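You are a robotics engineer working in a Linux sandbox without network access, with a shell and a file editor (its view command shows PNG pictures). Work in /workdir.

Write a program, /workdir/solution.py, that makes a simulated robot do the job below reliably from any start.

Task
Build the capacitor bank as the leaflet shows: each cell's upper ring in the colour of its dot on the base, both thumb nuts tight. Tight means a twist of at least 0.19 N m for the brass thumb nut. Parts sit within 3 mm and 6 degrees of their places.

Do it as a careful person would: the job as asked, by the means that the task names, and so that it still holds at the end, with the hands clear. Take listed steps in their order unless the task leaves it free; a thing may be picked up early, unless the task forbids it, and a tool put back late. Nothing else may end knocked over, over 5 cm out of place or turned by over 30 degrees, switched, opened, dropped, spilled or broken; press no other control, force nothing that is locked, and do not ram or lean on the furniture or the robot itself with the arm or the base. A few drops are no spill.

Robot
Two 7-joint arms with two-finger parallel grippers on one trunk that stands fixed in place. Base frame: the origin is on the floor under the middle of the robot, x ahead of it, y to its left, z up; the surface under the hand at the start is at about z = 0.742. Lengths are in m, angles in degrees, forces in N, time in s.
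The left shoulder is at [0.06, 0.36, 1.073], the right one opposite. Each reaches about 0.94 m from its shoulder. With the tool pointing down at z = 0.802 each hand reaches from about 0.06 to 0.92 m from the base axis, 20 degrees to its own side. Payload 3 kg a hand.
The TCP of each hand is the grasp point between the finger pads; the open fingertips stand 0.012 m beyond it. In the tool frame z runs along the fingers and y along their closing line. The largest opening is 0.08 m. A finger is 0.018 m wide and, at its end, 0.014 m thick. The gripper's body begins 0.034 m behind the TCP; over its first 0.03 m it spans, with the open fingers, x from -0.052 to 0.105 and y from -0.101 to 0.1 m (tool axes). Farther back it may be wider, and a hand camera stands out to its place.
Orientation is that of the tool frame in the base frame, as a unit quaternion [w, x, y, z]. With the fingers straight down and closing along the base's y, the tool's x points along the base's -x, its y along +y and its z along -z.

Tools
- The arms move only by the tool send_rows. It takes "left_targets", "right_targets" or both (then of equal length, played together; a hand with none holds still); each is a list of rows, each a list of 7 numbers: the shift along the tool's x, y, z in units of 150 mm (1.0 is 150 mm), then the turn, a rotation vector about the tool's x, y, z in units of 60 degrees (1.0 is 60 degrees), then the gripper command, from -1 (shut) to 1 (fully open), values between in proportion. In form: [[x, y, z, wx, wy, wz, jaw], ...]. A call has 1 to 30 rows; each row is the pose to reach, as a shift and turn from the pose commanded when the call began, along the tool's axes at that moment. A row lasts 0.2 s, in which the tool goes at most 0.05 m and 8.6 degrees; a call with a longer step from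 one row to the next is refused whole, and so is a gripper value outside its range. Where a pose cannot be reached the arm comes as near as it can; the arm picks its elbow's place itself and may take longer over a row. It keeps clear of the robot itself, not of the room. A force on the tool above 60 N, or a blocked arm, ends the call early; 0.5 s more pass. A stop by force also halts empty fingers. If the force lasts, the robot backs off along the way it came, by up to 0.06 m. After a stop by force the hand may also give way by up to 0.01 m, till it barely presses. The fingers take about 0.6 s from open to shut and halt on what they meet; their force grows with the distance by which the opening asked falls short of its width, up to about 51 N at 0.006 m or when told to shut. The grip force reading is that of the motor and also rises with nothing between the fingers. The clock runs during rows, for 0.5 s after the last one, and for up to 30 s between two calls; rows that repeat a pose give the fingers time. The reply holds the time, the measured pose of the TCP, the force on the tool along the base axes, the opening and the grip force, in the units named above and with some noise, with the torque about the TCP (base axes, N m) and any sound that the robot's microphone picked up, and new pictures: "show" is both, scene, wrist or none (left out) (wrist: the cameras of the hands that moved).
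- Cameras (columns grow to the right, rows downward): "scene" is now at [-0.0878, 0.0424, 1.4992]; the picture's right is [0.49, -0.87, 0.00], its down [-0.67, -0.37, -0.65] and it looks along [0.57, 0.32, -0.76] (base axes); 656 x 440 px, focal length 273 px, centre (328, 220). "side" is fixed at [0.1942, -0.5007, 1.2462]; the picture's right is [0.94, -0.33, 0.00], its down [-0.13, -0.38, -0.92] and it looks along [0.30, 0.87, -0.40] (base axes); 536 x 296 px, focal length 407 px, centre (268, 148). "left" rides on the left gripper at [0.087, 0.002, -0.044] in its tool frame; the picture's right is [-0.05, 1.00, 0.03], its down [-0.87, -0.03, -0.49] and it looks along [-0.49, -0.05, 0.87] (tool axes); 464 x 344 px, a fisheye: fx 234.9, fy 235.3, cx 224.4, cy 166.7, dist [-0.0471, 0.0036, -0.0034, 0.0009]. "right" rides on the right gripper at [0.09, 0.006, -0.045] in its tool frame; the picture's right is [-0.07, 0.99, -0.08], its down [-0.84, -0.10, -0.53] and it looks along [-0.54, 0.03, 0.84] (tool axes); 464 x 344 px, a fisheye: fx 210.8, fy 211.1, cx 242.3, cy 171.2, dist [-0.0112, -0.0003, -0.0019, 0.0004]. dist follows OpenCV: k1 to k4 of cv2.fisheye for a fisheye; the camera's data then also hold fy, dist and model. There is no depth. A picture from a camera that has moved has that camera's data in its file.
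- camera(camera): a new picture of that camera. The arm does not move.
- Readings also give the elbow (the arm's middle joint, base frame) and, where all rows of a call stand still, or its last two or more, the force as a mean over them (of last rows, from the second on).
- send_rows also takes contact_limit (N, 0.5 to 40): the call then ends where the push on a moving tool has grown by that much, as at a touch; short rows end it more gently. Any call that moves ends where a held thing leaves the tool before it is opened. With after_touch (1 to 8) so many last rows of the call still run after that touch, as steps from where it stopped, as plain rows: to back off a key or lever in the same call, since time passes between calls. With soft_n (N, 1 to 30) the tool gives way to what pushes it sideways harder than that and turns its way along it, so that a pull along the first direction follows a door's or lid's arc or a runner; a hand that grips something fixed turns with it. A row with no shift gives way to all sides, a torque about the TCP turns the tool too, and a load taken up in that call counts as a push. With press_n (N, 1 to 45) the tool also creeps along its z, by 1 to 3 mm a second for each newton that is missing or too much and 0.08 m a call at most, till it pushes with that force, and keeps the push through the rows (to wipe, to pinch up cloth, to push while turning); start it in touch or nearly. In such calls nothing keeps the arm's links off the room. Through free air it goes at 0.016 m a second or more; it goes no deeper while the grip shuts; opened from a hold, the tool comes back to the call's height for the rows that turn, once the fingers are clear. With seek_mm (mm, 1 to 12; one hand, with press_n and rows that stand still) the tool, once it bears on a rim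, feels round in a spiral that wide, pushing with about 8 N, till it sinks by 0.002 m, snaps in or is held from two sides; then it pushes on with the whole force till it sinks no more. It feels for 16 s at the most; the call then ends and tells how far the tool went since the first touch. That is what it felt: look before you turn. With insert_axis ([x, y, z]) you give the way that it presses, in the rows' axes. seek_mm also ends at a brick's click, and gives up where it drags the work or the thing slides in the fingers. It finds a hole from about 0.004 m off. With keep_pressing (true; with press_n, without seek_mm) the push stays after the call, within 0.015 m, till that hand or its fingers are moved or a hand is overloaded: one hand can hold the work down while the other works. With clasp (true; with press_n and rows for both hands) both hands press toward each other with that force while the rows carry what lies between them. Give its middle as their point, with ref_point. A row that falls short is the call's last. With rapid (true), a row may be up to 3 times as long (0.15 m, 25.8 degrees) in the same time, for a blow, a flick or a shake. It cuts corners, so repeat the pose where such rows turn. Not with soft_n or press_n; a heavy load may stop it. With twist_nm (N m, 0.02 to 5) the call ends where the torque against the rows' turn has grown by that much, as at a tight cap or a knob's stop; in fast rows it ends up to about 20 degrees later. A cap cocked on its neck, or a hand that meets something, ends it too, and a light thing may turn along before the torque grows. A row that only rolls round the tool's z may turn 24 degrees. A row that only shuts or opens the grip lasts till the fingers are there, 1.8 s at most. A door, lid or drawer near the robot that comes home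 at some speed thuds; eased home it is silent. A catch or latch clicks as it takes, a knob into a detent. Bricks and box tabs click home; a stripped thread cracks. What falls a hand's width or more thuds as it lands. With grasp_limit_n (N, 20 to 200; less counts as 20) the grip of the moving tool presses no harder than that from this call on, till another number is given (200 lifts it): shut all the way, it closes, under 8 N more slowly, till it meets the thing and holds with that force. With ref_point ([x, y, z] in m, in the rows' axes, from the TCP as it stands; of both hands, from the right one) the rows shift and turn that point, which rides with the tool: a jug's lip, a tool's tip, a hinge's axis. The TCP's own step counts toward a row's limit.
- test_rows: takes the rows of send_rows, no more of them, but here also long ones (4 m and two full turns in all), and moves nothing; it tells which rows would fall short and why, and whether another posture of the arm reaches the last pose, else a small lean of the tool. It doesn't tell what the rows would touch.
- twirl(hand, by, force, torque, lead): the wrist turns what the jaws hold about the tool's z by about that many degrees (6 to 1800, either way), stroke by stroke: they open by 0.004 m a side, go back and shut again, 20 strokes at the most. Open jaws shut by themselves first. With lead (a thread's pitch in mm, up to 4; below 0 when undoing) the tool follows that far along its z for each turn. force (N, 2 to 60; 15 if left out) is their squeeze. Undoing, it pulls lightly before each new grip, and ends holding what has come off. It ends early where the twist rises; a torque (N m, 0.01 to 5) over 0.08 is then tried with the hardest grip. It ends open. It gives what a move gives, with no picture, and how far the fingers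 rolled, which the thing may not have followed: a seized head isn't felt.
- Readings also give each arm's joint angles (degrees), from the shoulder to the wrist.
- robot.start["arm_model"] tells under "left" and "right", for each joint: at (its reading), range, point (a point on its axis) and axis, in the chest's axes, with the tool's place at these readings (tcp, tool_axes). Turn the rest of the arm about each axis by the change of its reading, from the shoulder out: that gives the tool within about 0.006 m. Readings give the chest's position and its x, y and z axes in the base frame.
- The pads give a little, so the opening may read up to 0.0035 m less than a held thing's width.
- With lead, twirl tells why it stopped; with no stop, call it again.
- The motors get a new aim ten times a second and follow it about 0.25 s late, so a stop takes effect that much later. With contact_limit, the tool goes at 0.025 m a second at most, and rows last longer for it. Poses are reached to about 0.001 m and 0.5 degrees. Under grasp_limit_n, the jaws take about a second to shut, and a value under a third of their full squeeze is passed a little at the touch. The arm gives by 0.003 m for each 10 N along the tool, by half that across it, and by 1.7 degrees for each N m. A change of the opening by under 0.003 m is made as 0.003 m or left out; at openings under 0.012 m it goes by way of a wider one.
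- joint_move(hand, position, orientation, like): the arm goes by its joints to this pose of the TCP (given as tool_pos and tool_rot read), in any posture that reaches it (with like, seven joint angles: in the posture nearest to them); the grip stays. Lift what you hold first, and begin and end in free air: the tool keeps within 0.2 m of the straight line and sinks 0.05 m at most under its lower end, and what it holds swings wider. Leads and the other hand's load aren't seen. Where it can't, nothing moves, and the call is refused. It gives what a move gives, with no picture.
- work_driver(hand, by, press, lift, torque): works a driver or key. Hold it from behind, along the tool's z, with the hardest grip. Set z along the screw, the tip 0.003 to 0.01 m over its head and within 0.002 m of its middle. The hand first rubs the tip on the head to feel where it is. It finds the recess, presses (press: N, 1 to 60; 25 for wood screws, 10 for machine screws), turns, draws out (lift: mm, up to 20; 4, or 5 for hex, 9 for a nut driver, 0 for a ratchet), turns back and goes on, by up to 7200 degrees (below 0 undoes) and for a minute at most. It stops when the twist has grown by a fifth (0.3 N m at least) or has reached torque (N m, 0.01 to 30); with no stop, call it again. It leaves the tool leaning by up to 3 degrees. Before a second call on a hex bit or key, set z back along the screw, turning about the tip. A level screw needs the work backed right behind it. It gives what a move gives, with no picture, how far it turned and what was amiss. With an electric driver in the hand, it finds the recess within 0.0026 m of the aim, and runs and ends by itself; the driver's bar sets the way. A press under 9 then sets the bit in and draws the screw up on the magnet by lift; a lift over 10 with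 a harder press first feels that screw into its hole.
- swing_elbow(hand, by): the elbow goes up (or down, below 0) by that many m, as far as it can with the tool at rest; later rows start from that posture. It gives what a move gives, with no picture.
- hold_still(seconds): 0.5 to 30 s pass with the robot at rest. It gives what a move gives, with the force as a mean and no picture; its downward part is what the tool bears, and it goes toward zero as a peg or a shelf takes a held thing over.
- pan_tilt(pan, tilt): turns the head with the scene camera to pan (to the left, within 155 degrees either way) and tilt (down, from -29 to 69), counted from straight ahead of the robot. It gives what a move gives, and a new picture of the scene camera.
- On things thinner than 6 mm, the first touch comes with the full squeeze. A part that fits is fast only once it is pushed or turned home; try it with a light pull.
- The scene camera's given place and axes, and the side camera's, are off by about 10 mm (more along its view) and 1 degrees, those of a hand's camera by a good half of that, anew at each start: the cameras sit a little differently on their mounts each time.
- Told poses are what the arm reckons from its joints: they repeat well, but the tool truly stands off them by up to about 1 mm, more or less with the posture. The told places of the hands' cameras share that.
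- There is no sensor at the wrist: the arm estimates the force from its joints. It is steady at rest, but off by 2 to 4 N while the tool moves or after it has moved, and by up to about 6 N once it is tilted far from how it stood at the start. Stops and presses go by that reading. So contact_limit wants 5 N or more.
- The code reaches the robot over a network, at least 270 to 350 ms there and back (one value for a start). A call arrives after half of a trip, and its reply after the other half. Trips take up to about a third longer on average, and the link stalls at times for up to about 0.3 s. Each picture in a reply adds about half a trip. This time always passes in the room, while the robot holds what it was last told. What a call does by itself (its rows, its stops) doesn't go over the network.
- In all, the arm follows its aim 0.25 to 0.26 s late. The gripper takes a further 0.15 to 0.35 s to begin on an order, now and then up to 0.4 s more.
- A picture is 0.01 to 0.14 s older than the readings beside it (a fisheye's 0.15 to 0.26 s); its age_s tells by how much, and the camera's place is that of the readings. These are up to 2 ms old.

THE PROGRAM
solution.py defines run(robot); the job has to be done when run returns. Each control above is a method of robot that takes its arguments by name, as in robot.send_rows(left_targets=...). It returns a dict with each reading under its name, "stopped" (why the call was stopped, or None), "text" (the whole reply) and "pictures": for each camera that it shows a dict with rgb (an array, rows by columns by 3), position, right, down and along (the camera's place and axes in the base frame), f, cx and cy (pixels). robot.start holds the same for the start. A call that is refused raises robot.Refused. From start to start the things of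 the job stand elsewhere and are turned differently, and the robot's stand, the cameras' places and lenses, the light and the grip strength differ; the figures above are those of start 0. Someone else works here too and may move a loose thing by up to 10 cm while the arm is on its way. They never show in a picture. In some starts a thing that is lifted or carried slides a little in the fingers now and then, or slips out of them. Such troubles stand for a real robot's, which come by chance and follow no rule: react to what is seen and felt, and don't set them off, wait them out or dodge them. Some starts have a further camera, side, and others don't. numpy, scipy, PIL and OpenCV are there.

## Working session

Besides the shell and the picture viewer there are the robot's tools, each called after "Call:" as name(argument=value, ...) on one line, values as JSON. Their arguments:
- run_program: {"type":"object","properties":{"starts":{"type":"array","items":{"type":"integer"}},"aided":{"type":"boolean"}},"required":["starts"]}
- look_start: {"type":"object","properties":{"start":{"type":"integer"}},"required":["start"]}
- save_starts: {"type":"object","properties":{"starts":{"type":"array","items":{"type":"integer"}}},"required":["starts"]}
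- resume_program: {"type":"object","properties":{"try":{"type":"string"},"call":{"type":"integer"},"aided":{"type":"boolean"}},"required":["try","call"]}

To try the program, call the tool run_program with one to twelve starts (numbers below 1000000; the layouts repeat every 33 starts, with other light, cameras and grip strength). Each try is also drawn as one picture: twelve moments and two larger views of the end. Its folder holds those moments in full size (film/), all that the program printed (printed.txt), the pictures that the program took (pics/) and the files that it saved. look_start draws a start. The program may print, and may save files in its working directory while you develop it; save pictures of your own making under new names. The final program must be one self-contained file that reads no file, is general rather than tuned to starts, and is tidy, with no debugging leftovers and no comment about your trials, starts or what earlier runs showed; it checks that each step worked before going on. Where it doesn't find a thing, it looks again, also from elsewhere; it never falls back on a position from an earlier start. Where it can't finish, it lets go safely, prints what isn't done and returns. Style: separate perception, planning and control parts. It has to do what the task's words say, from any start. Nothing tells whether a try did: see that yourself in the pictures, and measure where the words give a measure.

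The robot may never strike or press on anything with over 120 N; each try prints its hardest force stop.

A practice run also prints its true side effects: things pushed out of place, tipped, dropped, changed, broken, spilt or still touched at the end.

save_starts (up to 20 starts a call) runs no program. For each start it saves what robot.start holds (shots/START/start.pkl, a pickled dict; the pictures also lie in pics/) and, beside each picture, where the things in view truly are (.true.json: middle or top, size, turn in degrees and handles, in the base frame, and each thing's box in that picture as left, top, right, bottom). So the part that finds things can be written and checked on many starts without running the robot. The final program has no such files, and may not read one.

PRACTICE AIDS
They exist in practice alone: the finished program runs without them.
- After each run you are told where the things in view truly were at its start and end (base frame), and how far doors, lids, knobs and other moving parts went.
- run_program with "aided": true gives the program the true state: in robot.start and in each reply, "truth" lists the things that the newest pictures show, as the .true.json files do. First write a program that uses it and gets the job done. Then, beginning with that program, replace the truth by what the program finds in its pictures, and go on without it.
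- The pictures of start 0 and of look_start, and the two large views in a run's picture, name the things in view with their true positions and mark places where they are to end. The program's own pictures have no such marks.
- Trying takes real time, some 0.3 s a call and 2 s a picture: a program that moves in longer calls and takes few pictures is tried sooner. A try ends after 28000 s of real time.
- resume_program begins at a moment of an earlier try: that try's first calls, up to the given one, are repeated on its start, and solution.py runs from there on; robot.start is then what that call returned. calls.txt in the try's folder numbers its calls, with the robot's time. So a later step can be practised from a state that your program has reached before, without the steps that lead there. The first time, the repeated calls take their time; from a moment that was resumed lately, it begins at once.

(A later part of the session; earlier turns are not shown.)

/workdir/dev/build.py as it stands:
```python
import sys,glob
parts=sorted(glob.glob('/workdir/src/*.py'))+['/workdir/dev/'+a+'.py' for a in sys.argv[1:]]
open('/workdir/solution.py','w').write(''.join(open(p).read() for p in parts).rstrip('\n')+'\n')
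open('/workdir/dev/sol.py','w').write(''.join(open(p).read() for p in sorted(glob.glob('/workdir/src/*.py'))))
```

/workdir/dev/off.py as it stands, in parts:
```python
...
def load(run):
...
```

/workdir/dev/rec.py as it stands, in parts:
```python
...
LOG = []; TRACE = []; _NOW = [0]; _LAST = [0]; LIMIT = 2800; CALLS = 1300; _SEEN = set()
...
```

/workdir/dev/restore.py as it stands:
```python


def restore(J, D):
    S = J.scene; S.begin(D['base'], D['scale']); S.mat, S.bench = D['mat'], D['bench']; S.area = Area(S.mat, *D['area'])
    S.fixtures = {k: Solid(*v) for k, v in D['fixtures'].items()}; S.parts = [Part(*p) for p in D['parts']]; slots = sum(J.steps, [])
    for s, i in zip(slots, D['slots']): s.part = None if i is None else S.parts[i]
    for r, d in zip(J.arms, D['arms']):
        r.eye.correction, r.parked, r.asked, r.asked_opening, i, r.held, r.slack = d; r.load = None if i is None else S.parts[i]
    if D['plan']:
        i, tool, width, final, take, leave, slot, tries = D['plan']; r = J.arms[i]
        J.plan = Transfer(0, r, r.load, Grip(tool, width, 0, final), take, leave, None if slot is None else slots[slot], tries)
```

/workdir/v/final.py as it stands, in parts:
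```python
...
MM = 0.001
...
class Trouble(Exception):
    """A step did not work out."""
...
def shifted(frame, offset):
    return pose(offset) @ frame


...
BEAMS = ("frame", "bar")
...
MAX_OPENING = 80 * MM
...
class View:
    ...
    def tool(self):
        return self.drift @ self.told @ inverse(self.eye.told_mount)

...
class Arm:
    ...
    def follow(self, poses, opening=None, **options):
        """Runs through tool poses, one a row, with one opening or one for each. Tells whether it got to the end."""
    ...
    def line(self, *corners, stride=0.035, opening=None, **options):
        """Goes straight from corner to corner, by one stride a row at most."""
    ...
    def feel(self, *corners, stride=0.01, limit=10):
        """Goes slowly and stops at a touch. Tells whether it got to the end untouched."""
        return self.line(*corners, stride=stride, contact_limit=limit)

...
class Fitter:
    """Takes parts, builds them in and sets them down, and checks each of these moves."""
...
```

```bash
cd /workdir && cat src/g_plan.py
```

```text
# ======================================================================================
# Planning: grips, transfers, outlooks and routes
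# ======================================================================================

GAPS = np.array([14, 10, 7, 4]) * MM  # how much wider than a part the fingers may open
EASY_REACH = 0.76
BANK_BLOCKS = np.array([(154, 25, 25), (122.5, 17.5, 82)])  # how far (mm) the frame and the cells stand out of the base


@dataclass
class Grip:
    """A way to hold a part: the tool's pose in the part's frame. Only a final grip can build the part in."""
    tool: np.ndarray
    width: float
    cost: float
    final: bool = True
    askew_cost: float = 8  # of taking the part a little askew, so that the closing fingers have to turn it


def grips_for(kind, shape, eye):
    mm, (long, wide, thick) = shape.unit, np.array(SIZES[kind]) * shape.unit

    def from_above(lowest, pitch, x=0.0, yaw=0):
        height = lowest + FINGERTIP * np.cos(np.radians(pitch)) + 9 * MM * abs(np.sin(np.radians(pitch)))
        return pose([x, 0, height], tool_rotation(yaw, pitch))

    def pinch(point, pitch, short, yaw=0.0):
        return pose(point, tool_rotation(yaw, pitch)) @ pose(-short * MM * Z)

    if kind == "cell":
        grips = [Grip(pinch(along * mm * Z, pitch, short), wide, 0.004 * abs(along) + 0.2 * short)
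                 for pitch in range(-175, 180, 10) for along in (-26, -16, 0, 16, 26) for short in (2, 7)]
        grips += [Grip(pinch(along * mm * Z, pitch, 9, yaw), wide, 8, False)  # the very tips reach farthest
                  for pitch in (-100, -90, -80, 80, 90, 100) for along in (-20, 0, 20) for yaw in (-3.5, 3.5)]
        grips += [Grip(pose(rotation=turn(Y, pitch)) @ pose(20 * mm * Z, TOOL_DOWN), wide, 0.3) for pitch in (0, 180)]
        # From end to end: over the terminals, or across from rim to rim.
        for lying in pose(rotation=turn(X, [90, -90])):
            grips.append(Grip(lying @ from_above(9 * mm, 0), CELL_BODY * mm + MM, 3, False, 25))
            grips += [Grip(lying @ pinch(0 * Z, pitch, 4, yaw), CELL_DIAGONAL * mm, cost, False, np.inf)
                      for yaw, cost in ((27, 7), (-27, 7), (21, 9), (-21, 9)) for pitch in range(-40, 41, 20)]
        grips = [grip for grip in grips if grip.width + 3 * MM < MAX_OPENING]
    elif kind == "nut":
        grips = [Grip(from_above(-1.5 * mm, pitch), wide, abs(pitch) / 90, pitch == 0) for pitch in range(-50, 51, 10)]
        grips += [Grip(pinch(-1.5 * mm * Z, pitch, 7), wide, 4, False)  # when it has fallen
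                  for pitch in (-158, -154, -90, -68, -64, 42, 90, 180)]
    elif kind in POSTS:
        grips = [Grip(from_above(-4 * mm, pitch), 9.8 * mm, abs(pitch) / 90) for pitch in range(-64, 65, 8)]
        # When it has fallen: by the tip, by the foot, or from end to end.
        grips += [Grip(from_above(3 * mm, pitch), 9.8 * mm, 3, False) for pitch in range(-32, 33, 16)]
        grips += [Grip(pinch(-8 * mm * Z, pitch, 7), wide, 4, False)
                  for pitch in (-158, -154, -108, -86, -82, 60, 63, 86, 108, 180)]
        grips += [Grip(pose(rotation=turn(X, -109)) @ from_above(-7 * mm, pitch), thick, 6, False)
                  for pitch in range(-30, 31, 15)]
    elif kind == "link":
        grips = [Grip(from_above(0.3 * MM - thick / 2, pitch), wide, abs(pitch) / 15) for pitch in range(-30, 31, 10)]
        grips += [Grip(from_above(0.3 * MM - thick / 2, pitch, yaw=90), long, 1.5, False)
                  for pitch in range(-30, 46, 15)]
    else:
        grips = [Grip(from_above(1.5 * MM - thick / 2, pitch, x * MM), wide, abs(pitch) / 15 + abs(x) / 40)
                 for pitch in range(-30, 31, 10) for x in range(-42, 43, 7)]
    if kind == "frame":  # with a finger in each of the middle holes
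        grips += [Grip(from_above(1.5 * MM - thick / 2, pitch, yaw=90), 10 * mm, 1 + abs(pitch) / 15)
                  for pitch in (-10, 0, 10)]
    clear = clearance(shape.solids, np.array([grip.tool for grip in grips]), PALM) > 5 * MM
    if kind == "bar":  # one of its holes has to show, or a slide along it would go unseen
        hole = np.array([[SEATS[5] + x, 0, 4] for x in (-7, 10)]) * mm
        clear &= [eye.shows(carry(inverse(grip.tool), hole), wide).all() for grip in grips]
    return list(itertools.compress(grips, clear))


@dataclass
class Stations:
    """For each grip, the best way for one arm to hold a part that is at some pose."""
    grips: list
    costs: np.ndarray
    tools: np.ndarray


@dataclass
class Transfer:
    """One arm takes a part and sets it down: into its slot or, with no slot, on the bench to be taken anew.

    With no grip, the shut fingertips bear on the part and slide it along the bench.
    """
    cost: float
    arm: "Arm"
    part: Part
    grip: Grip
    take: np.ndarray
    leave: np.ndarray
    slot: Slot = None
    tries: int = 0  # troubles since the part was taken
    spin: np.ndarray = None  # which way round the part goes into its slot

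    def __lt__(self, other):
        return self.cost < other.cost

    def holds_as_planned(self):
        return is_near(inverse(self.arm.held), self.grip.tool, 4 * MM)


@dataclass
class Stroke:
    """How an arm turns a nut: it rolls by so many degrees about a middle pose, which is given in the base's frame."""
    arm: "Arm"
    sweep: float
    middle: np.ndarray
    width: float


def finger_gaps(solids, tools, width):
    """How much wider than a part the fingers can open at each tool pose, with some room left round them."""
    gaps = np.zeros(len(tools))
    for gap in GAPS:
        if not gaps.all():
            room = clearance(solids, shifted(tools[gaps == 0], 3 * MM * Z), finger_balls(width + gap, gap / 4))
            gaps[gaps == 0] = gap * (room > 0)
    return gaps


def lean(tools):
    return angle_between(tools[:, :3, 2], -Z)


def way_out(tool):
    """The steepest direction in which open fingers slide off a part."""
    return unit(Z - tool[2, 1] * tool[:3, 1])


def squeeze_cost(room, least, plenty):
    return np.where(room < least, np.inf, (1 - ramp(room, least, plenty)) ** 2)


def least_cost(stations):
    return min(of_arm.costs.min() for of_arm in stations.values())


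def slots_for(part, scene, slots):
    """The free slots that a part may have: a cell leaves those alone that standing cells fit as they stand."""
    others = [other for other in scene.loose(part.kind) if other is not part]
    slots = [slot for slot in slots
             if slot.kind == part.kind and not any(slot.fits(scene, other, 2) for other in others)]

    def spare(tilt):
        standing = [other for other in others if abs(angle_between(other.frame[:3, 2], Z) - tilt) < 30]
        return sum(slot.tilt == tilt for slot in slots) > len(standing)

    return [slot for slot in slots if part.kind != "cell" or spare(slot.tilt)] or slots


class Planner:
    """Chooses how the arms reach things, by trying out many poses of the tool."""

    def __init__(self, scene, arms):
        self.scene, self.arms = scene, arms
        self.failures = []  # tool poses that did not work
        self.foreseen = []  # solids that are not there yet
        self.random = np.random.default_rng(0)

    def obstacles(self, without=None):
        columns = [Solid(pose(arm.kinematics.shoulder - 0.2 * Z), (0.1, 0.1, 0.3), True) for arm in self.arms]
        return self.scene.solids(without) + columns + self.foreseen

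    @lru_cache(maxsize=None)
    def grips(self, arm, kind):
        return grips_for(kind, self.scene.shapes[kind], arm.eye)

    @staticmethod
    def posture_costs(arm, tools, solids, least_room, seed=None):
        """How awkward each tool pose is for the arm (infinite: out of reach), and the joints for it."""
        joints, reached = arm.kinematics.solve(tools, seed)
        costs = (2 * squeeze_cost(arm.kinematics.spare(joints), -1, 18) + 0.3 * joints[:, 2] ** 2
                 + 3 * squeeze_cost(ball_clearance(solids, *arm.kinematics.link_balls(joints)), least_room, AMPLE))
        return np.where(reached, costs, np.inf), joints

    def descent_costs(self, arm, tools, solids):
        """How awkward it is for the arm to come straight down to each tool pose without changing its posture."""
        costs, joints = self.posture_costs(arm, tools, solids, 5 * MM)
        good = np.isfinite(costs)
        if good.any():
            more, raised = self.posture_costs(arm, shifted(tools[good], 0.11 * Z), solids, 5 * MM, joints[good])
            costs[good] += 0.3 * more + 6 * squeeze_cost(-abs(raised - joints[good])[:, ::2].max(1), -0.7, -0.25)
        return costs

    def pose_costs(self, arm, tools, width, gap, solids):
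        """How awkward it is to come down to each tool pose, for a part of this width and the gap wished for."""
        fingers = finger_balls(width + GAPS[-1])
        tests = [lambda t: np.where(lean(t) < 66, (lean(t) / 50) ** 2, np.inf),
                 lambda t: np.where(arm.kinematics.shortfall(t) < 0, 0, np.inf),
                 lambda t: np.where(clearance(solids, shifted(t, 1.5 * MM * Z), fingers) > 0.2 * MM, 0, np.inf),
                 lambda t: 3 * squeeze_cost(clearance(solids, t, PALM), 1.5 * MM, 14 * MM),
                 lambda t: 4 * squeeze_cost(finger_gaps(solids, t, width), MM, gap),
                 lambda t: self.descent_costs(arm, t, solids)]
        costs = np.zeros(len(tools))
        for test in tests:
            if np.isfinite(costs).any():
                costs[np.isfinite(costs)] += test(tools[np.isfinite(costs)])
        return costs + self.failure_costs(tools)

    def failure_costs(self, tools):
        """Keeps plans away from the tool poses that did not work."""
        marks = PALM[::200, :3]
        return sum(4 * ramp(length(carry(tools, marks) - carry(failed, marks), axis=-1).max(1), 0.08, 0.01)
                   for failed in self.failures)

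    def allows(self, plan, tool):
        """Whether the arm of a transfer can let go at another pose than planned."""
        costs = self.pose_costs(plan.arm, tool[None], plan.grip.width, GAPS[2], self.obstacles(plan.part))
        return np.isfinite(costs[0])

    def stations(self, arm, grips, part, frame, taking):
        """Tries every grip in every way in which it fits the part at this pose, and a little askew for taking it."""
        solids = self.obstacles(part)
        spins = pose(rotation=turn(Z, np.arange(0, 360, 180 if part.kind in PLATES else 10)))
        tools = frame @ spins @ np.array([grip.tool for grip in grips])[:, None]
        axis, skews = Z, np.zeros(1)
        if taking and part.kind not in PLATES and abs(frame[2, 2]) < 0.5:
            skews = np.array([0, -14, 14, -27, 27])
        elif taking and part.kind in PLATES:
            axis, skews = frame[:3, 0], np.array([0, -4, 4, -9, 9])
        tools = np.hstack([pose(tools[..., :3, 3], turn(axis, skew) @ tools[..., :3, :3]) for skew in skews])
        shares = abs(skews) / max(skews.max(), 1)
        costs = np.array([np.where(skews, grip.askew_cost + 3 * shares, 0) for grip in grips]).repeat(len(spins), 1)
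        widths = np.array([grip.width for grip in grips])
        for width in np.unique(widths):
            chosen, gap = widths == width, GAPS[0 if taking else 2]
            more = self.pose_costs(arm, tools[chosen].reshape(-1, 4, 4), width, gap, solids)
            costs[chosen] += more.reshape(-1, costs.shape[1])
        if not taking:  # the dots show best from in front of the base
            costs += 0.2 * (1 + tools[..., :3, 0] @ self.scene.base[:3, 1])
        best = np.arange(len(grips)), costs.argmin(1)
        return Stations(grips, costs[best], tools[best])

    def both_arms(self, part, frame, taking):
        return {arm: self.stations(arm, self.grips(arm, part.kind), part, frame, taking) for arm in self.arms}

    @staticmethod
    def cheapest(part, takes, leaves, slot):
        """The best transfer, given the arms' stations at its two ends."""
        options = []
        for arm, take in takes.items():
            costs = take.costs + leaves[arm].costs + 0.4 * arm.parked
            costs += [grip.cost if grip.final or not slot else np.inf for grip in take.grips]
            k = int(np.argmin(costs))
            options.append(Transfer(costs[k], arm, part, take.grips[k], take.tools[k], leaves[arm].tools[k], slot))
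        return min(options)

    def into_slots(self, part, takes, goals):
        return min(self.cheapest(part, takes, leaves, slot) for slot, leaves in goals.items())

    def transfer(self, wishes):
        """The best way of one of the parts into one of its slots, by way of a free spot on the bench if need be."""
        leaves, options = {}, []
        for part, slots in filter(itemgetter(1), wishes.items()):
            leaves.update({slot: self.both_arms(part, slot.pose(self.scene), False) for slot in slots
                           if slot not in leaves})
            takes, goals = self.both_arms(part, part.frame, True), {slot: leaves[slot] for slot in slots}
            options.append((least_cost(takes), part, takes, goals))
        best = min(self.into_slots(*option[1:]) for option in options)
        for least, part, takes, goals in sorted(options, key=first):
            for tried, spot in enumerate(self.free_spots(part) if best.cost > least + 7 else []):
                onward = self.into_slots(part, self.both_arms(part, spot, True), goals).cost + 2
                if onward + least < best.cost:
                    relay = self.cheapest(part, takes, self.both_arms(part, spot, False), None)
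                    best = min(best, replace(relay, cost=relay.cost + onward))
                if best.cost < least + 7 + 0.5 * tried:
                    break
        return best

    def choose(self, slots, may_slide):
        """The next transfer toward these slots.

        What lies loose on the bank goes first; then come lying cells, while there is room to tip them in.
        """
        parts = [part for kind in kinds_of(slots) for part in self.scene.loose(kind)]

        def rank(part):
            return not self.scene.is_on_bank(part), abs(part.frame[2, 2]) > 0.5

        for _, group in itertools.groupby(sorted(parts, key=rank), rank):
            wishes = {part: slots_for(part, self.scene, slots) for part in group}
            plan = any(wishes.values()) and self.transfer(wishes)
            if plan and np.isfinite(plan.cost):
                return plan
        fallen = [part for part in parts if part.kind in (*POSTS, "nut") and part.frame[2, 2] < 0.5]
        for plan in itertools.chain(map(self.righting, fallen), map(self.sliding, parts if may_slide else [])):
            if plan:
                return plan
        raise Trouble(f"no {slots[0].kind} can be brought into its place")

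    def righting(self, part):
        """A transfer that tips a fallen post or nut so far that it drops upright (a flipped nut: onto its rim).

        Where there is no room for that, it only brings the part to a free spot. None if there is no way.
        """
        takes, tilt = self.both_arms(part, part.frame, True), angle_between(part.frame[:3, 2], Z)
        for tipped, fall in ((76, 9 * MM), (0, 2 * MM)):
            ways = [self.cheapest(part, takes, self.both_arms(part, shifted(spot, fall * Z), False), None)
                    for spot in self.free_spots(part, max(tilt - tipped, 0))]
            if ways and np.isfinite(min(ways).cost):
                return replace(min(ways), tries=1)
        return None

    def slide_ways(self, part, solids):
        """The ways by which a part can slide without meeting anything. A lying cell slides only along its axis."""
        if part.kind == "cell":
            directions = unit(part.frame[:3, 2] * [[1, 1, 0], [-1, -1, 0]])[:2 * (abs(part.frame[2, 2]) < 0.6)]
        else:
            directions = turn(Z, np.arange(0, 360, 30)) @ self.scene.base[:3, 0]
        for direction in directions:
            spans = np.arange(0, 61, 5)
            frames = shifted(part.frame, (np.outer(spans, direction) + 4 * Z) * MM)
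            room = clearance(solids, frames, self.scene.shapes[part.kind].balls)
            free = spans[np.minimum.accumulate(room) > min(room[0], 2 * MM) - MM]
            yield from (span * MM * direction for span in free[::-4] if span > 10)

    def sliding(self, part):
        """A slide that brings a part to where it can be taken, or nearer to a free spot. None if there is no way."""
        solids, options = self.obstacles(part), []
        goal = next(self.free_spots(part), self.scene.mat)[:3, 3]
        top = np.r_[part.frame[:2, 3], carry(part.frame, self.scene.shapes[part.kind].edges[:, 0])[:, 2].max()]
        yaws, leans = lattice(np.arange(0, 360, 10), np.arange(-48, 49, 8)).reshape(-1, 2).T
        rotations = np.r_[tool_rotation(yaws, leans), tool_rotation(yaws, 0, leans)]
        tips = np.c_[-np.sign(rotations[:, 2, :2].round(6)) * [9 * MM, 14 * MM], np.full(len(rotations), FINGERTIP)]
        touches = pose(rotation=rotations) @ pose(-tips)  # each with the middle of its lowest edge at the origin
        if part.kind == "cell":  # an edge along the cell would roll it away
            touches = touches[abs(unit(np.cross(Z, rotations[:, :, 2].round(6))) @ part.frame[:3, 2]) < 0.75]
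        for way in self.slide_ways(part, solids):
            takes = self.both_arms(part, shifted(part.frame, way), True)
            onward = min(least_cost(takes), 20) + 20 * length(top + way - goal)
            lead = np.clip(unit(way) @ part.frame[:3, :3] * SIZES[part.kind] * self.scene.unit / 4, -0.02, 0.02)
            starts = shifted(touches, top + part.frame[:3, :3] @ lead * [1, 1, 0])
            for arm in self.arms:
                costs = sum(self.pose_costs(arm, tools, 0, GAPS[2], solids)
                            for tools in (starts, shifted(starts, way))) / 2
                start = starts[np.argmin(costs)]
                options.append(Transfer(onward + costs.min(), arm, part, None, start, shifted(start, way)))
        return min((option for option in options if np.isfinite(option.cost)), default=None)

    def clearing(self, part):
        """A transfer to a free spot for a part that the finished bank would wall in, or None."""
        scene, takes, ways = self.scene, self.both_arms(part, part.frame, True), []
        self.foreseen = [Solid(scene.base, half * scene.unit) for half in BANK_BLOCKS]
        later = least_cost(self.both_arms(part, part.frame, True))
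        if later > least_cost(takes) + 3:
            ways = [self.cheapest(part, takes, self.both_arms(part, spot, False), None)
                    for spot in self.free_spots(part)]
        self.foreseen = []
        return min((way for way in ways if way.cost < later), default=None)

    def base_shift(self):
        """The short way by which to draw the loose base nearer, if the arms would hardly reach its ends."""
        rods = carry(self.scene.base, np.outer(RODS, X) * self.scene.unit)
        spans = np.min([length((rods - arm.kinematics.shoulder)[:, :2], axis=1) for arm in self.arms], axis=0)
        return -np.clip(spans.max() - EASY_REACH, 0, 0.032) * self.scene.base[:3, 1]

    def onward(self, plan, slots):
        """A new way for a part as it now lies in the fingers: into one of the slots, else to a free spot, else back."""
        arm, part, grips = plan.arm, plan.part, [replace(plan.grip, tool=inverse(plan.arm.held))]

        def way_to(frame, slot):
            takes = {arm: Stations(grips, np.zeros(1), plan.take[None])}
            return self.cheapest(part, takes, {arm: self.stations(arm, grips, part, frame, False)}, slot)

        def choices():
            yield [way_to(slot.pose(self.scene), slot) for slot in slots if slot.kind == part.kind], np.inf
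            if not plan.slot:
                yield [way_to(plan.leave @ inverse(plan.grip.tool), None)], 4
            for fall in (0, 4 * MM, 9 * MM):  # the fingertips may stand out under the part
                yield [way_to(shifted(spot, fall * Z), None) for spot in self.free_spots(part)], np.inf

        for ways, most in choices():
            if ways and min(ways).cost < most:
                return replace(min(ways), tries=plan.tries)
        return replace(plan, grip=grips[0], leave=plan.take, slot=None)

    def free_spots(self, part, tilt=None):
        """Poses in which a part could rest for a while: on the mat, the roomiest and handiest first, or in the tray."""
        scene, stance = self.scene, turn(X, STANCES[part.kind][0][0] if tilt is None else tilt)
        height = -(scene.shapes[part.kind].edges[:, 0] @ stance[2]).min()
        area = Area(scene.mat, (-0.3, 0.36), (-0.18 if part.kind in BEAMS else -0.15, 0.15))
        points = area.grid(0.01, [height]).reshape(-1, 3)
        if stance[2, 2] < 0.99:
            yaws = [90, 270, 60, 300, 120, 240, 0, 180]
        else:
            yaws = [0, 45, 90, 135] if part.kind == "link" else [0]
        frames = pose(points[:, None], scene.mat[:3, :3] @ turn(Z, yaws) @ stance).reshape(-1, 4, 4)
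        others = [solid for solid in self.obstacles(part) if solid is not scene.fixtures["bench"]]
        spans = np.array([length(frames[:, :2, 3] - arm.kinematics.shoulder[:2], axis=1) for arm in self.arms])
        costs = (3 * squeeze_cost(clearance(others, frames, scene.shapes[part.kind].balls[::4]), 8 * MM, AMPLE)
                 + 10 * ((spans - 0.55) ** 2).sum(0) + 0.05 * np.tile(np.arange(len(yaws)), len(points)))
        for _ in range(12):
            if np.isfinite(costs.min()):
                spot = frames[np.argmin(costs)]
                yield spot
                turned_alike = abs(frames - spot)[:, :3, :3].max((1, 2)) < 0.1
                costs += 3 * turned_alike * (length(frames[:, :3, 3] - spot[:3, 3], axis=1) < 0.07)
        for place in scene.tray_places() if part.kind == "cell" else []:
            if all(length((other.frame - place)[:2, 3]) > 0.058 for other in scene.parts if other is not part):
                yield place

    def outlooks(self, arm, points, heights):
        """Free poses from which the camera sees all the points: their costs, the tool's poses and the joints."""
        count, middle, solids, draw = 4000, points.mean(0), self.obstacles(), self.random.uniform
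        places = middle + draw([-0.22, -0.22, heights[0]], [0.22, 0.22, heights[1]], (count, 3))
        yaws = heading(middle - arm.kinematics.shoulder) + draw(-110, 110, count)
        tools = pose(places, tool_rotation(yaws, draw(-35, 35, count), draw(-25, 25, count)))
        tools = tools[arm.eye.shows(carry(inverse(tools), points), MAX_OPENING).all(1)]
        tools = tools[angle_between((tools @ arm.eye.mount)[:, None, :3, 3] - points, Z).max(1) < 57][:900]
        tools = tools[clearance(solids, tools, np.vstack([PALM, finger_balls(MAX_OPENING)])) > 0.025]
        if not len(tools):
            return np.zeros(0), tools, np.zeros((0, 7))
        costs, joints = self.posture_costs(arm, tools, solids, 0.025)
        return costs[costs < 1.5], tools[costs < 1.5], joints[costs < 1.5]

    def views_of(self, arm, point, reach, height, count):
        """Up to so many stops (tool pose, joints) from which the camera sees a point from different sides."""
        points = point + np.array([X, Y, Z, -X, -Y, -Z, 0 * Z]) * [reach, reach, 0.04]
        costs, tools, joints = self.outlooks(arm, points, (height - 0.02, height + 0.02))
        sides, stops, now = (tools @ arm.eye.mount)[:, :3, 3] - point, [], arm.joints
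        costs = costs + (angle_between(sides, Z) / 35) ** 2
        for _ in range(min(count, len(tools))):
            k = np.argmin(costs + 0.4 * abs(joints - now).max(1))
            stops.append((tools[k], joints[k]))
            costs, now = costs + 4 * ramp(angle_between(sides, sides[k]), 42, 0), joints[k]
        return stops

    def calibration_stops(self, arm, count):
        sized = resized(self.scene.base, self.scene.scale)
        dots = carry(sized, DOTS * MM)
        margin = [dots[::5] + 0.018 * side for side in (X, Y, -X, -Y)]
        _, tools, joints = self.outlooks(arm, np.vstack([*margin, dots]), (0.14, 0.28))
        chosen = most_telling(arm.eye, tools, sized, count) if len(tools) else []
        return [(tools[k], joints[k]) for k in sorted(chosen, key=lambda k: joints[k, 6])]

    def standoff(self, arm, tool, body, without, seed=None):
        """A stop over a tool pose, where the hand and its load are above the work and well clear of everything."""
        lowest = (carry(tool, body[:, :3])[:, 2] - body[:, 3]).min()
        level = self.scene.base[2, 3] + ROD_HEIGHT * self.scene.unit + 0.03
        offsets = lattice(*[[0, -0.03, 0.03, -0.06, 0.06]] * 2, [0, 0.04, 0.08]).reshape(-1, 3)
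        tools, solids = shifted(tool, offsets + max(level - lowest, 0) * Z), self.obstacles(without)
        costs, joints = self.posture_costs(arm, tools, solids, 0, arm.kinematics.solve(tool[None], seed)[0])
        costs += 15 * length(offsets, axis=1) + 20 * (1 - ramp(clearance(solids, tools, body), 0, 0.025))
        if not np.isfinite(costs.min()):
            raise Trouble("there is no room for the arm")
        return tools[np.argmin(costs)], joints[np.argmin(costs)]

    def route(self, arm, stop, body, without):
        """Stops (tool pose, joints) between which the joints can swing straight, ending at the given one."""
        kinematics, solids = arm.kinematics, self.obstacles(without)

        def room(start, end):
            path = np.linspace(start, end, 3 + int(np.degrees(abs(end - start).max()) / 4))
            return np.minimum(clearance(solids, kinematics.forward(path)[0], body),
                              ball_clearance(solids, *kinematics.link_balls(path)))

        direct = room(arm.joints, stop[1])
        needed = min(0.018, direct[0] - 2 * MM, direct[-1] - 2 * MM)
        if direct.min() >= needed:
            return [stop]
        seeds = arm.joints + self.random.uniform(0, 1, (100, 1)) * (stop[1] - arm.joints)
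        offsets = self.random.uniform([-1, -1, 0], [1, 1, 1], (100, 3)) * np.linspace(0.04, 0.25, 100)[:, None]
        tools = shifted(kinematics.forward(seeds)[0], offsets)
        joints, reached = kinematics.solve(tools, seeds)
        early, late = [], []
        for via in zip(tools[reached], joints[reached]):
            there, onward = (room(end, via[1]).min() >= needed for end in (arm.joints, stop[1]))
            if there and onward:
                return [via, stop]
            early, late = early + [via] * int(there), late + [via] * int(onward)
        for one, other in itertools.product(early[:15], late[:15]):
            if room(one[1], other[1]).min() >= needed:
                return [one, other, stop]
        raise Trouble("there is no clear way for the arm")

    def stroke(self, slot):
        """The best way to turn the nut of a slot, with the fingers clear of the post and the elbow of the room."""
        solids, seat, options = self.obstacles(slot.part), slot.seat(self.scene), []
        for arm, sweep in itertools.product(self.arms, (120, 90, 60)):
            grip = min(self.grips(arm, "nut"), key=lambda grip: grip.cost)
            tools = np.array([seat @ pose(rotation=turn(Z, np.arange(0, 360, 10) + yaw)) @ grip.tool
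                              for yaw in np.linspace(sweep / 2, -sweep / 2, 7)])
            costs, joints = self.posture_costs(arm, tools[3], solids, 3 * MM)
            costs += 240 / sweep + 0.4 * arm.parked + self.failure_costs(tools[3])
            hand = np.vstack([PALM, finger_balls(grip.width + GAPS[2])])
            for row in tools:
                costs += 0.3 * self.posture_costs(arm, row, solids, 8 * MM, joints)[0]
                costs += squeeze_cost(clearance(solids, row, hand), 0, 4 * MM)
            middle = inverse(self.scene.base) @ tools[3, np.argmin(costs)]
            options.append((costs.min(), Stroke(arm, sweep, middle, grip.width)))
        cost, stroke = min(options, key=first)
        if not np.isfinite(cost):
            raise Trouble(f"there is no room to turn the {slot.name}")
        return stroke

    def parking(self, arm):
        """A stop high in front of the arm's own shoulder, out of the other arm's way."""
        ahead = heading(self.scene.mat[:3, 1]) - 5 if arm.side == "left" else -25
        tool = pose(arm.kinematics.shoulder + turn(Z, ahead) @ [0.32, 0, 0.3],
                    tool_rotation(ahead + 80 * (arm.side == "left")))
        return tool, arm.kinematics.solve(tool[None])[0][0]
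```

```bash
cd /workdir && python3 dev/resume.py 029_start138 185 90 && grep -n "CALLS" dev/rec.py
```

```text
6:LOG = []; TRACE = []; _NOW = [0]; _LAST = [0]; LIMIT = 2800; CALLS = 1300; _SEEN = set()
15:        if _NOW[0] > LIMIT or len(LOG) > CALLS: raise Trouble('dev limit')
```

Call:
resume_program(try="029_start138", call=185, aided=true)

```text
start 138: the program ran to its end; ended at 721 s after 104 calls; force stops 0; side effects: none; picture: runs/030_start138/film.png
truly, at the start (base frame, m): blue cell middle [0.476, 0.75, 0.762], turned -64.0 degrees; blue cell middle [0.534, 0.608, 0.788], turned -25.0 degrees; blue cell middle [0.592, 0.69, 0.788], turned 168.0 degrees; blue cell middle [0.44, 0.625, 0.762], turned 5.0 degrees; blue cell middle [0.59, 0.793, 0.762], turned 104.0 degrees; blue cell middle [0.675, 0.635, 0.788], turned 161.0 degrees; copper link middle [0.553, 0.083, 0.763], turned -81.0 degrees; copper link middle [0.6, 0.098, 0.763], turned 94.0 degrees; copper link middle [0.653, 0.108, 0.763], turned -81.0 degrees; copper link middle [0.698, 0.126, 0.763], turned 80.0 degrees; copper link middle [0.741, 0.141, 0.763], turned -98.0 degrees; cell frame middle [0.536, 0.384, 0.75], turned -71.0 degrees; clamp bar middle [0.462, 0.275, 0.749], turned -80.0 degrees; red terminal post middle [0.855, 0.016, 0.756], turned -59.0 degrees; black terminal post middle [0.633, -0.004, 0.756], turned -162.0 degrees; brass thumb nut middle [0.54, 0.001, 0.752], turned -145.0 degrees
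truly, at the end (base frame, m): blue cell middle [0.665, 0.345, 0.799], turned 69.0 degrees; blue cell middle [0.534, 0.608, 0.788], turned -25.0 degrees; blue cell middle [0.592, 0.69, 0.788], turned 168.0 degrees; blue cell middle [0.638, 0.424, 0.799], turned 60.0 degrees; blue cell middle [0.536, 0.276, 0.762], turned 7.0 degrees; blue cell middle [0.675, 0.635, 0.788], turned 161.0 degrees; copper link middle [0.553, 0.083, 0.763], turned -81.0 degrees; copper link middle [0.644, 0.405, 0.762], turned 109.0 degrees; copper link middle [0.672, 0.326, 0.762], turned -70.0 degrees; copper link middle [0.617, 0.484, 0.762], turned -70.0 degrees; copper link middle [0.741, 0.141, 0.763], turned -98.0 degrees; cell frame middle [0.644, 0.405, 0.78], turned -71.0 degrees; clamp bar middle [0.462, 0.275, 0.749], turned -80.0 degrees; black terminal post middle [0.633, -0.004, 0.756], turned -162.0 degrees; brass thumb nut middle [0.54, 0.001, 0.752], turned -145.0 degrees; brass thumb nut middle [0.831, 0.108, 0.752], turned 74.0 degrees
not done: cell 1, cell 2, cell 4, cell 6, upper link 1, upper link 2, red post, black post, clamp bar, left thumb nut, right thumb nut, tightening the left thumb nut, tightening the right thumb nut
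cpu 274.9
```

```bash
cd /workdir; grep -v '~' runs/030_start138/out.txt | head -60
```

```text
left hand: frame to cell frame
   [0] t=0 cost 0.2 at [535.98 383.49 750.51] tilt 0/0 grip [0.   0.   9.04]
   [7] grip 49.2 49.6 14.0
   [16] sink [ 0.1 -0.4 72.4] False miss [ 0.4 73.1  0.4]
   [18] sink [ 0.  -0.2  0.7] False miss [0.3 0.8 0.3]
   [26] cell frame [0.3 0.  0.2] [ 0.1 -0.3  0. ]
left hand: cell to cell 3
   [26] t=440 cost 6.2 at [439.58 624.89 763.4 ] tilt 46/45 grip [-4.95  0.   30.73]
   [33] grip 33.1 34.7 14.0
   [43] sink [ 0.1 -0.3  0.4] False miss [0.4 0.3 0.2]
   [51] cell 3 [0.9 0.  0. ] [ 0.9 -0.2  0. ]
left hand: cell to a free spot
   [51] t=514 cost 8.2 at [475.62 749.84 763.4 ] tilt 10/0 grip [  0.   -20.92   0.  ]
   [58] grip 62.8 64.5 14.0
left hand: cell to cell 5
   [65] t=581 cost 3.1 at [546.93 218.73 763.4 ] tilt 45/45 grip [-1.41  0.   27.19]
   [72] grip 33.8 34.7 14.0
   [81] sink [ 0.4 -0.3  0.1] False miss [0.2 0.2 0. ]
   [89] cell 5 [ 0.9 -0.   0. ] [ 0.9 -0.2 -0. ]
left hand: cell to a free spot
   [89] t=649 cost 19.9 at [589.53 791.98 763.4 ] tilt 20/0 grip [0. 4. 0.]
   [96] grip 69.6 70.9 14.0
giving up: dev limit
not done: cell 1, cell 2, cell 4, cell 6, upper link 1, upper link 2, red post, black post, clamp bar, left thumb nut, right thumb nut, tightening the left thumb nut, tightening the right thumb nut
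cpu 274.9
```

```bash
cd /workdir && cat dev/drop.py; cat dev/rec.py
```

```text
# ---- dev only: lets go of some parts on the way, to practise finding them again ----
LIMIT, CALLS = 3800, 1800
_DROP = dict(rng=None, left=None, due=None)
def _dropping(arm):
    print(f'   [{len(LOG)-1}] DROP {arm.load.kind} at {arm.tool[:3,3]*1e3}')
    arm.follow([arm.asked] * 4, min(arm.opening + 8 * MM, MAX_OPENING)); arm.follow([arm.asked] * 4, 0)
    arm.stopped = 'the held thing left the tool'; _DROP['due'] = None
def _is_due(arm):
    if _DROP['due'] is None or not arm.load: return False
    _DROP['due'] -= 1
    return _DROP['due'] < 0
_take, _swing, _line = Fitter.take, Arm.swing, Arm.line
def _take2(self, plan):
    D = _DROP
    if D['rng'] is None:
        D['rng'] = r = np.random.default_rng(int(LOG[0][2]['pictures']['scene']['rgb'].sum()))
        todo = [('link', r.integers(3)), ('frame', 0), ('cell', r.integers(1, 6)), ('link', 4), (r.choice(POSTS), 0), ('bar', 0), ('nut', r.integers(2))]
        D['left'] = [list(todo[k]) for k in r.choice(7, 4, False, np.array([.5, .5, 2, 1, 2, 1, 2]) / 9)]
    D['due'] = None
    for item in D['left']:
        if item[0] == plan.part.kind:
            item[1] -= 1
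            if item[1] == -1: D['due'] = D['rng'].choice(3, p=[.4, .4, .2])
    _take(self, plan)
def _swing2(self, tool, joints):
    if not _is_due(self): return _swing(self, tool, joints)
    q = self.joints + _DROP['rng'].uniform(.1, 1) * (joints - self.joints)
    _swing(self, self.kinematics.forward(q[None])[0][0], q); _dropping(self); return False
def _line2(self, *corners, **kw):
    if not _is_due(self): return _line(self, *corners, **kw)
    k = min(1, len(corners) - 1); end = blend(corners[k - 1] if k else self.asked, corners[k], _DROP['rng'].uniform(.1, 1))
    _line(self, *corners[:k], end, **dict(kw, stride=0.01)); _dropping(self); return False
Fitter.take, Arm.swing, Arm.line = _take2, _swing2, _line2


# ---- dev recorder ----
import pickle as _pk, contextlib as _cl, time as _time, sys as _sys, traceback as _tb
np.set_printoptions(suppress=True, precision=2, linewidth=200)
LOG = []; TRACE = []; _NOW = [0]; _LAST = [0]; LIMIT = 2800; CALLS = 1300; _SEEN = set()
def trace(tag, *a):
    if tag == 'note': print(f'   [{len(LOG)-1}]', *[round(x, 1) if isinstance(x, float) else x.round(1) if isinstance(x, np.ndarray) else x for x in a]); return
    if tag == 'state':
        J = a[0]; S = J.scene; p = J.plan; slots = sum(J.steps, [])
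        TRACE.append((len(LOG)-1, tag, dict(base=S.base, scale=S.scale, mat=S.mat, bench=S.bench, area=(S.area.x, S.area.y),
            fixtures={k: (s.frame, s.half, s.round, s.holes) for k, s in S.fixtures.items()}, parts=[(q.kind, q.frame, q.built_in) for q in S.parts],
            slots=[s.part and S.parts.index(s.part) for s in slots], arms=[(r.eye.correction, r.parked, r.asked, r.asked_opening, r.load and S.parts.index(r.load), r.held, r.slack) for r in J.arms],
            plan=p and p.arm.load and (J.arms.index(p.arm), p.grip.tool, p.grip.width, p.grip.final, p.take, p.leave, p.slot and slots.index(p.slot), p.tries))))
        if _NOW[0] > LIMIT or len(LOG) > CALLS: raise Trouble('dev limit')
        return
    if tag == 'plan':
        if a[0] is _LAST[0]: return
        _LAST[0] = a[0]
        p = a[0]; print(f'   [{len(LOG)-1}] t={_NOW[0]:.0f} cost {p.cost:.1f} at {p.part.frame[:3,3]*1e3} tilt {angle_between(p.take[:3,2],-Z):.0f}/{angle_between(p.leave[:3,2],-Z):.0f} grip {p.grip and p.grip.tool[:3,3]*1e3}')
        TRACE.append((len(LOG)-1, tag, p.part.kind, p.take, p.leave, p.grip and p.grip.tool, p.slot and p.slot.name)); return
    kind, shape, guess, frame, views, screens, support, sure = a
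    v = views[0]; R = v.tool[:3, :3].T if tag == 'held' else np.eye(3)
    print(f'      [{len(LOG)-1}] ~{tag} {kind} d {(R@(frame-guess)[:3,3]*1e3).round(1)} r {(R@rotation_vector(frame[:3,:3]@guess[:3,:3].T)).round(1)} sup {support:.2f} {sure:.2f}')
    TRACE.append((len(LOG)-1, tag, kind, guess, frame, [(s.frame, s.half, s.round, s.holes) for s in screens], support, shape.unit / MM, v.eye.correction))
class _Rec:
    def __init__(s, robot): s._r = robot; s.start = robot.start; s.Refused = robot.Refused; LOG.append(('start', {}, robot.start))
    def __getattr__(s, name):
        f = getattr(s._r, name)
        def call(**kw):
            try: r = f(**kw)
            except s.Refused as e:
                LOG.append((name, kw, {'refused': str(e)})); print(f'   [{len(LOG)-1}] {name} REFUSED {e}'); raise
            LOG.append((name, kw, r)); _NOW[0] = r.get('clock', _NOW[0])
            if r.get('stopped') and 'as was asked' not in r['stopped']: print(f'   [{len(LOG)-1}] {name} STOP {r["stopped"].split("; the commanded")[0]}')
            for k in r:
                if not k.startswith(('left_', 'right_', 'chest', 'head', 'left joints', 'right joints', 'taken', 'stopped')) and k not in ('text', 'clock', 'truth', 'pictures') and (k, str(r[k])) not in _SEEN: _SEEN.add((k, str(r[k]))); print(f'   [{len(LOG)-1}] KEY {k}: {r[k]}')
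            return r
        return call
_run = run
def run(robot):
    try:
        with open('out.txt', 'w', buffering=1) as f, _cl.redirect_stdout(f):
            try: _run(_Rec(robot))
            except Exception: _tb.print_exc(file=f)
            print('cpu', round(_time.process_time(), 1))
    finally: _pk.dump(LOG, open('log.pkl', 'wb')); _pk.dump(TRACE, open('trace.pkl', 'wb'))
    print(''.join(open('out.txt').readlines()[-2:])[-250:])
```

```bash
cd /workdir && cat > dev/dropin.py <<'EOF'

# ---- dev only: lets go of one part of each kind just over its slot ----
_DONE = set()
_lower = Fitter.lower
def _lower2(self, plan, tool):
    arm, kind = plan.arm, plan.slot.kind
    if kind in _DONE or kind == 'black post': return _lower(self, plan, tool)
    _DONE.add(kind); ledge = plan.slot.ledges[0] * self.scene.unit
    arm.feel(shifted(tool, (arm.asked - tool)[2, 3] * Z), shifted(tool, (ledge + (2.5 if kind not in BEAMS else -6) * MM) * Z), stride=3 * MM)
    print(f'   [{len(LOG)-1}] DROP {arm.load.kind} at {arm.tool[:3,3]*1e3}')
    arm.follow([arm.asked] * 4, min(arm.opening + 5 * MM, MAX_OPENING))
    arm.line(shifted(arm.asked, 0.03 * Z), stride=0.01); arm.follow([arm.asked] * 4, 0)
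    raise Trouble('dropped in')
Fitter.lower = _lower2
EOF
python3 dev/resume.py 029_start138 185 1100 dropin
```

```text
(no output)
```

Call:
resume_program(try="029_start138", call=185, aided=true)

```text
start 138: the program ran to its end; ended at 2501 s after 748 calls; force stops 0; side effects: none; picture: runs/031_start138/film.png
truly, at the start (base frame, m): blue cell middle [0.476, 0.75, 0.762], turned -64.0 degrees; blue cell middle [0.534, 0.608, 0.788], turned -25.0 degrees; blue cell middle [0.592, 0.69, 0.788], turned 168.0 degrees; blue cell middle [0.44, 0.625, 0.762], turned 5.0 degrees; blue cell middle [0.59, 0.793, 0.762], turned 104.0 degrees; blue cell middle [0.675, 0.635, 0.788], turned 161.0 degrees; copper link middle [0.553, 0.083, 0.763], turned -81.0 degrees; copper link middle [0.6, 0.098, 0.763], turned 94.0 degrees; copper link middle [0.653, 0.108, 0.763], turned -81.0 degrees; copper link middle [0.698, 0.126, 0.763], turned 80.0 degrees; copper link middle [0.741, 0.141, 0.763], turned -98.0 degrees; cell frame middle [0.536, 0.384, 0.75], turned -71.0 degrees; clamp bar middle [0.462, 0.275, 0.749], turned -80.0 degrees; red terminal post middle [0.855, 0.016, 0.756], turned -59.0 degrees; black terminal post middle [0.633, -0.004, 0.756], turned -162.0 degrees; brass thumb nut middle [0.54, 0.001, 0.752], turned -145.0 degrees
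truly, at the end (base frame, m): blue cell middle [0.665, 0.346, 0.799], turned 88.0 degrees; blue cell middle [0.679, 0.307, 0.799], turned -8.0 degrees; blue cell middle [0.652, 0.385, 0.799], turned -63.0 degrees; blue cell middle [0.638, 0.425, 0.799], turned -130.0 degrees; blue cell middle [0.611, 0.504, 0.799], turned -127.0 degrees; blue cell middle [0.624, 0.464, 0.799], turned -21.0 degrees; copper link middle [0.659, 0.366, 0.836], turned 109.0 degrees; copper link middle [0.645, 0.405, 0.762], turned 109.0 degrees; copper link middle [0.672, 0.327, 0.762], turned -70.0 degrees; copper link middle [0.617, 0.485, 0.762], turned -71.0 degrees; copper link middle [0.632, 0.444, 0.836], turned -70.0 degrees; cell frame middle [0.645, 0.406, 0.78], turned -71.0 degrees; clamp bar middle [0.644, 0.405, 0.843], turned -71.0 degrees; red terminal post middle [0.611, 0.504, 0.844], turned 171.0 degrees; black terminal post middle [0.679, 0.307, 0.844], turned 18.0 degrees; brass thumb nut middle [0.54, 0.001, 0.752], turned -145.0 degrees
not done: clamp bar, left thumb nut, right thumb nut, tightening the left thumb nut, tightening the right thumb nut
cpu 1158.4
```

```bash
cd /workdir; grep -v '~' runs/031_start138/out.txt | cut -c1-170
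```

```text
left hand: frame to cell frame
   [0] t=0 cost 0.2 at [535.98 383.49 750.51] tilt 0/0 grip [0.   0.   9.04]
   [7] grip 49.2 49.6 14.0
   [14] DROP frame at [644.5 405.1 864. ]
trouble: dropped in
   [30] bank [-0.5  0.1 -1. ] 0.57 3
left hand: frame to cell frame
   [30] t=442 cost 1.0 at [644.01 404.93 780.13] tilt 10/10 grip [ 0.    0.   10.42]
   [37] grip 49.2 49.6 14.0
   [46] sink [ 0.1 -0.2 72.5] False miss [ 0.2 72.3  0.1]
   [48] sink [-0.1 -0.2  1.1] False miss [0.5 0.9 0.1]
   [56] cell frame [ 0.7 -0.   0.1] [ 0.7 -0.1 -0. ]
left hand: cell to cell 5
   [56] t=522 cost 6.2 at [439.58 624.89 763.4 ] tilt 55/35 grip [-4.02  0.   31.51]
   [63] grip 33.6 34.7 14.0
   [66] joint_move REFUSED it found no way there; nothing moved
   [72] DROP cell at [662.  344.8 851.2]
trouble: dropped in
   [88] bank [-0.  -0.4 -1.1] 0.73 3
left hand: cell to cell 3
   [88] t=614 cost 0.3 at [664.51 346.48 800.2 ] tilt 0/0 grip [ 0.    0.   19.83]
   [95] grip 34.0 34.7 14.0
   [104] sink [0.5 0.1 0.6] False miss [0.4 0.7 0.3]
   [112] cell 3 [1.6 0.  0. ] [1.2 1.  0. ]
left hand: cell to a free spot
   [112] t=683 cost 8.3 at [475.62 749.84 763.4 ] tilt 10/0 grip [  0.   -20.92   0.  ]
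   [119] grip 62.8 64.5 14.0
left hand: cell to cell 5
   [126] t=748 cost 3.2 at [546.87 217.06 763.4 ] tilt 45/45 grip [-1.41  0.   27.19]
   [133] grip 33.8 34.7 14.0
   [142] sink [ 0.6 -0.2  0. ] False miss [1.1 0.2 0.4]
   [150] cell 5 [1.4 0.  0. ] [ 1.3 -0.4  0. ]
left hand: cell to a free spot
   [150] t=819 cost 19.9 at [589.53 791.98 763.4 ] tilt 20/0 grip [0. 4. 0.]
   [157] grip 69.8 70.9 14.0
left hand: cell to cell 1
   [164] t=888 cost 5.1 at [537.45 277.17 763.4 ] tilt 45/45 grip [-1.41  0.   27.19]
   [171] grip 33.8 34.7 14.0
   [180] sink [ 0.2 -0.1  0.1] False miss [ 0.9 -0.   0.1]
   [189] cell 1 [ 0.6 -0.   0. ] [ 0.5  0.3 -0. ]
left hand: cell to cell 4
   [189] t=955 cost 0.4 at [590.75 689.45 787.98] tilt 0/0 grip [  0.     0.   -19.83]
   [196] grip 34.5 34.7 14.0
   [205] sink [ 0.2 -0.8  0.8] False miss [1.1 0.4 0.3]
   [213] cell 4 [0.6 0.  0. ] [ 0.6 -0.2 -0. ]
left hand: cell to cell 2
   [213] t=1015 cost 0.4 at [674.12 634.51 787.66] tilt 0/0 grip [  0.     0.   -19.83]
   [220] grip 34.7 34.7 14.0
   [229] sink [0.6 0.7 0.6] False miss [0.8 0.4 0. ]
   [237] cell 2 [0.4 0.  0. ] [-0.  -0.4 -0. ]
left hand: cell to cell 6
   [237] t=1076 cost 0.6 at [534.16 608.01 788.58] tilt 0/0 grip [  0.     0.   -19.83]
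   [244] grip 34.5 34.7 14.0
   [253] sink [-0.1 -0.4  0.6] False miss [0.8 0.5 0.3]
   [261] cell 6 [1. 0. 0.] [ 0.9  0.3 -0. ]
left hand: link to upper link 2
   [261] t=1127 cost 0.2 at [740.88 140.97 763.13] tilt 0/0 grip [0.   0.   9.33]
   [268] grip 18.7 19.6 14.0
   [275] DROP link at [658.9 364.2 852.1]
trouble: dropped in
   [291] bank [-0.7 -0.2 -0.5] 0.73 4
left hand: link to upper link 1
   [291] t=1184 cost 1.1 at [658.43 365.77 836.42] tilt 10/10 grip [ 0.    0.   10.71]
   [298] grip 19.1 19.6 14.0
   [307] sink [ 0.6 -0.1 -1.1] False miss [ 1.2 -0.9  0.9]
   [315] upper link 1 [ 1.2 -0.   0.8] [ 1.1  0.5 -0. ]
left hand: link to a free spot
   [315] t=1230 cost 4.7 at [552.3   82.31 764.96] tilt 14/0 grip [0.   0.   9.33]
   [322] grip 66.8 67.1 14.0
   [324] t=1251 cost 1.6 at [553.49  83.43 892.85] tilt 14/13 grip [0.45 1.19 8.99]
left hand: link to upper link 2
   [329] t=1270 cost 1.1 at [515.77 345.32 749.02] tilt 10/10 grip [ 0.    0.   10.71]
   [336] grip 18.7 19.6 14.0
   [345] sink [-0.2  0.   0. ] False miss [ 0.9 -0.1  0.7]
   [353] upper link 2 [0.7 0.  0.8] [ 0.7 -0.1  0. ]
left hand: black post to black post
   [353] t=1316 cost 0.0 at [632.43  -4.42 756.95] tilt 0/0 grip [0.   0.   8.03]
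   [360] grip 8.9 9.7 14.0
   [369] sink [ 0.2 -0.6 -0.3] False miss [ 1.  -0.4  0.1]
   [377] black post [ 0.6 -0.   0. ] [ 0.2 -0.6 -0. ]
left hand: red post to red post
   [377] t=1370 cost 3.5 at [854.37  15.49 756.95] tilt 48/48 grip [ 0.    0.   10.75]
   [384] grip 8.9 9.7 14.0
   [392] DROP red post at [611.  504.1 865.1]
trouble: dropped in
   [408] bank [-0.1 -0.5 -0.5] 0.73 3
left hand: red post to red post
   [408] t=1429 cost 0.0 at [610.51 504.38 844.03] tilt 0/0 grip [0.   0.   8.03]
   [415] grip 8.9 9.7 14.0
   [424] sink [ 0.6 -0.2  0.9] False miss [0.8 1.  0.1]
   [432] red post [ 1.1 -0.   0. ] [ 0.3  1.  -0. ]
left hand: bar to clamp bar
   [432] t=1481 cost 0.7 at [461.91 275.02 750.01] tilt 0/0 grip [21.    0.    9.53]
   [439] grip 27.0 27.8 14.0
   [447] DROP bar at [650.9 385.7 865.2]
trouble: dropped in
   [463] bank [-0.1 -0.  -0.5] 0.46 3
   [475] bank [-0.2 -0.1 -0.2] 0.44 5
   [487] bank [ 0.3 -0.3 -0.3] 0.46 3
   [499] bank [ 0.3  0.2 -0.3] 0.54 2
   [511] bank [-0.6 -0.5 -0. ] 0.50 2
   [523] bank [-0.1 -0.3 -0.8] 0.44 3
   [535] bank [-0.2 -0.1 -1. ] 0.50 4
   [547] bank [ 0.4  0.3 -0.6] 0.56 2
   [559] bank [ 1.2  0.6 -0.5] 0.52 2
   [571] bank [-0.   0.2 -0. ] 0.49 2
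   [583] bank [ 0.2  1.  -0.8] 0.45 4
   [595] bank [ 0.1  0.3 -0.3] 0.48 4
   [610] bank [ 0.3  0.5 -0.3] 0.45 4
   [623] bank [-0.  -0.6 -0.4] 0.50 2
   [635] bank [ 0.   0.  -0.3] 0.52 1
   [647] bank [0.7 0.3 0.1] 0.54 1
   [659] bank [ 0.2 -0.2 -0.4] 0.44 3
   [672] bank [-0.1  0.4 -0.3] 0.42 4
   [684] bank [ 0.  -0.6 -1. ] 0.46 5
   [696] bank [ 0.5  0.5 -1. ] 0.56 3
   [708] bank [-0.   0.6 -0.6] 0.55 3
   [720] bank [-2.1 -0.2 -0.5] 0.51 1
   [732] bank [ 2.2  2.5 -0.6] 0.41 3
   [747] bank [ 0.7  0.1 -0.4] 0.51 1
giving up: no bar is to be found
not done: clamp bar, left thumb nut, right thumb nut, tightening the left thumb nut, tightening the right thumb nut
cpu 1158.4
```

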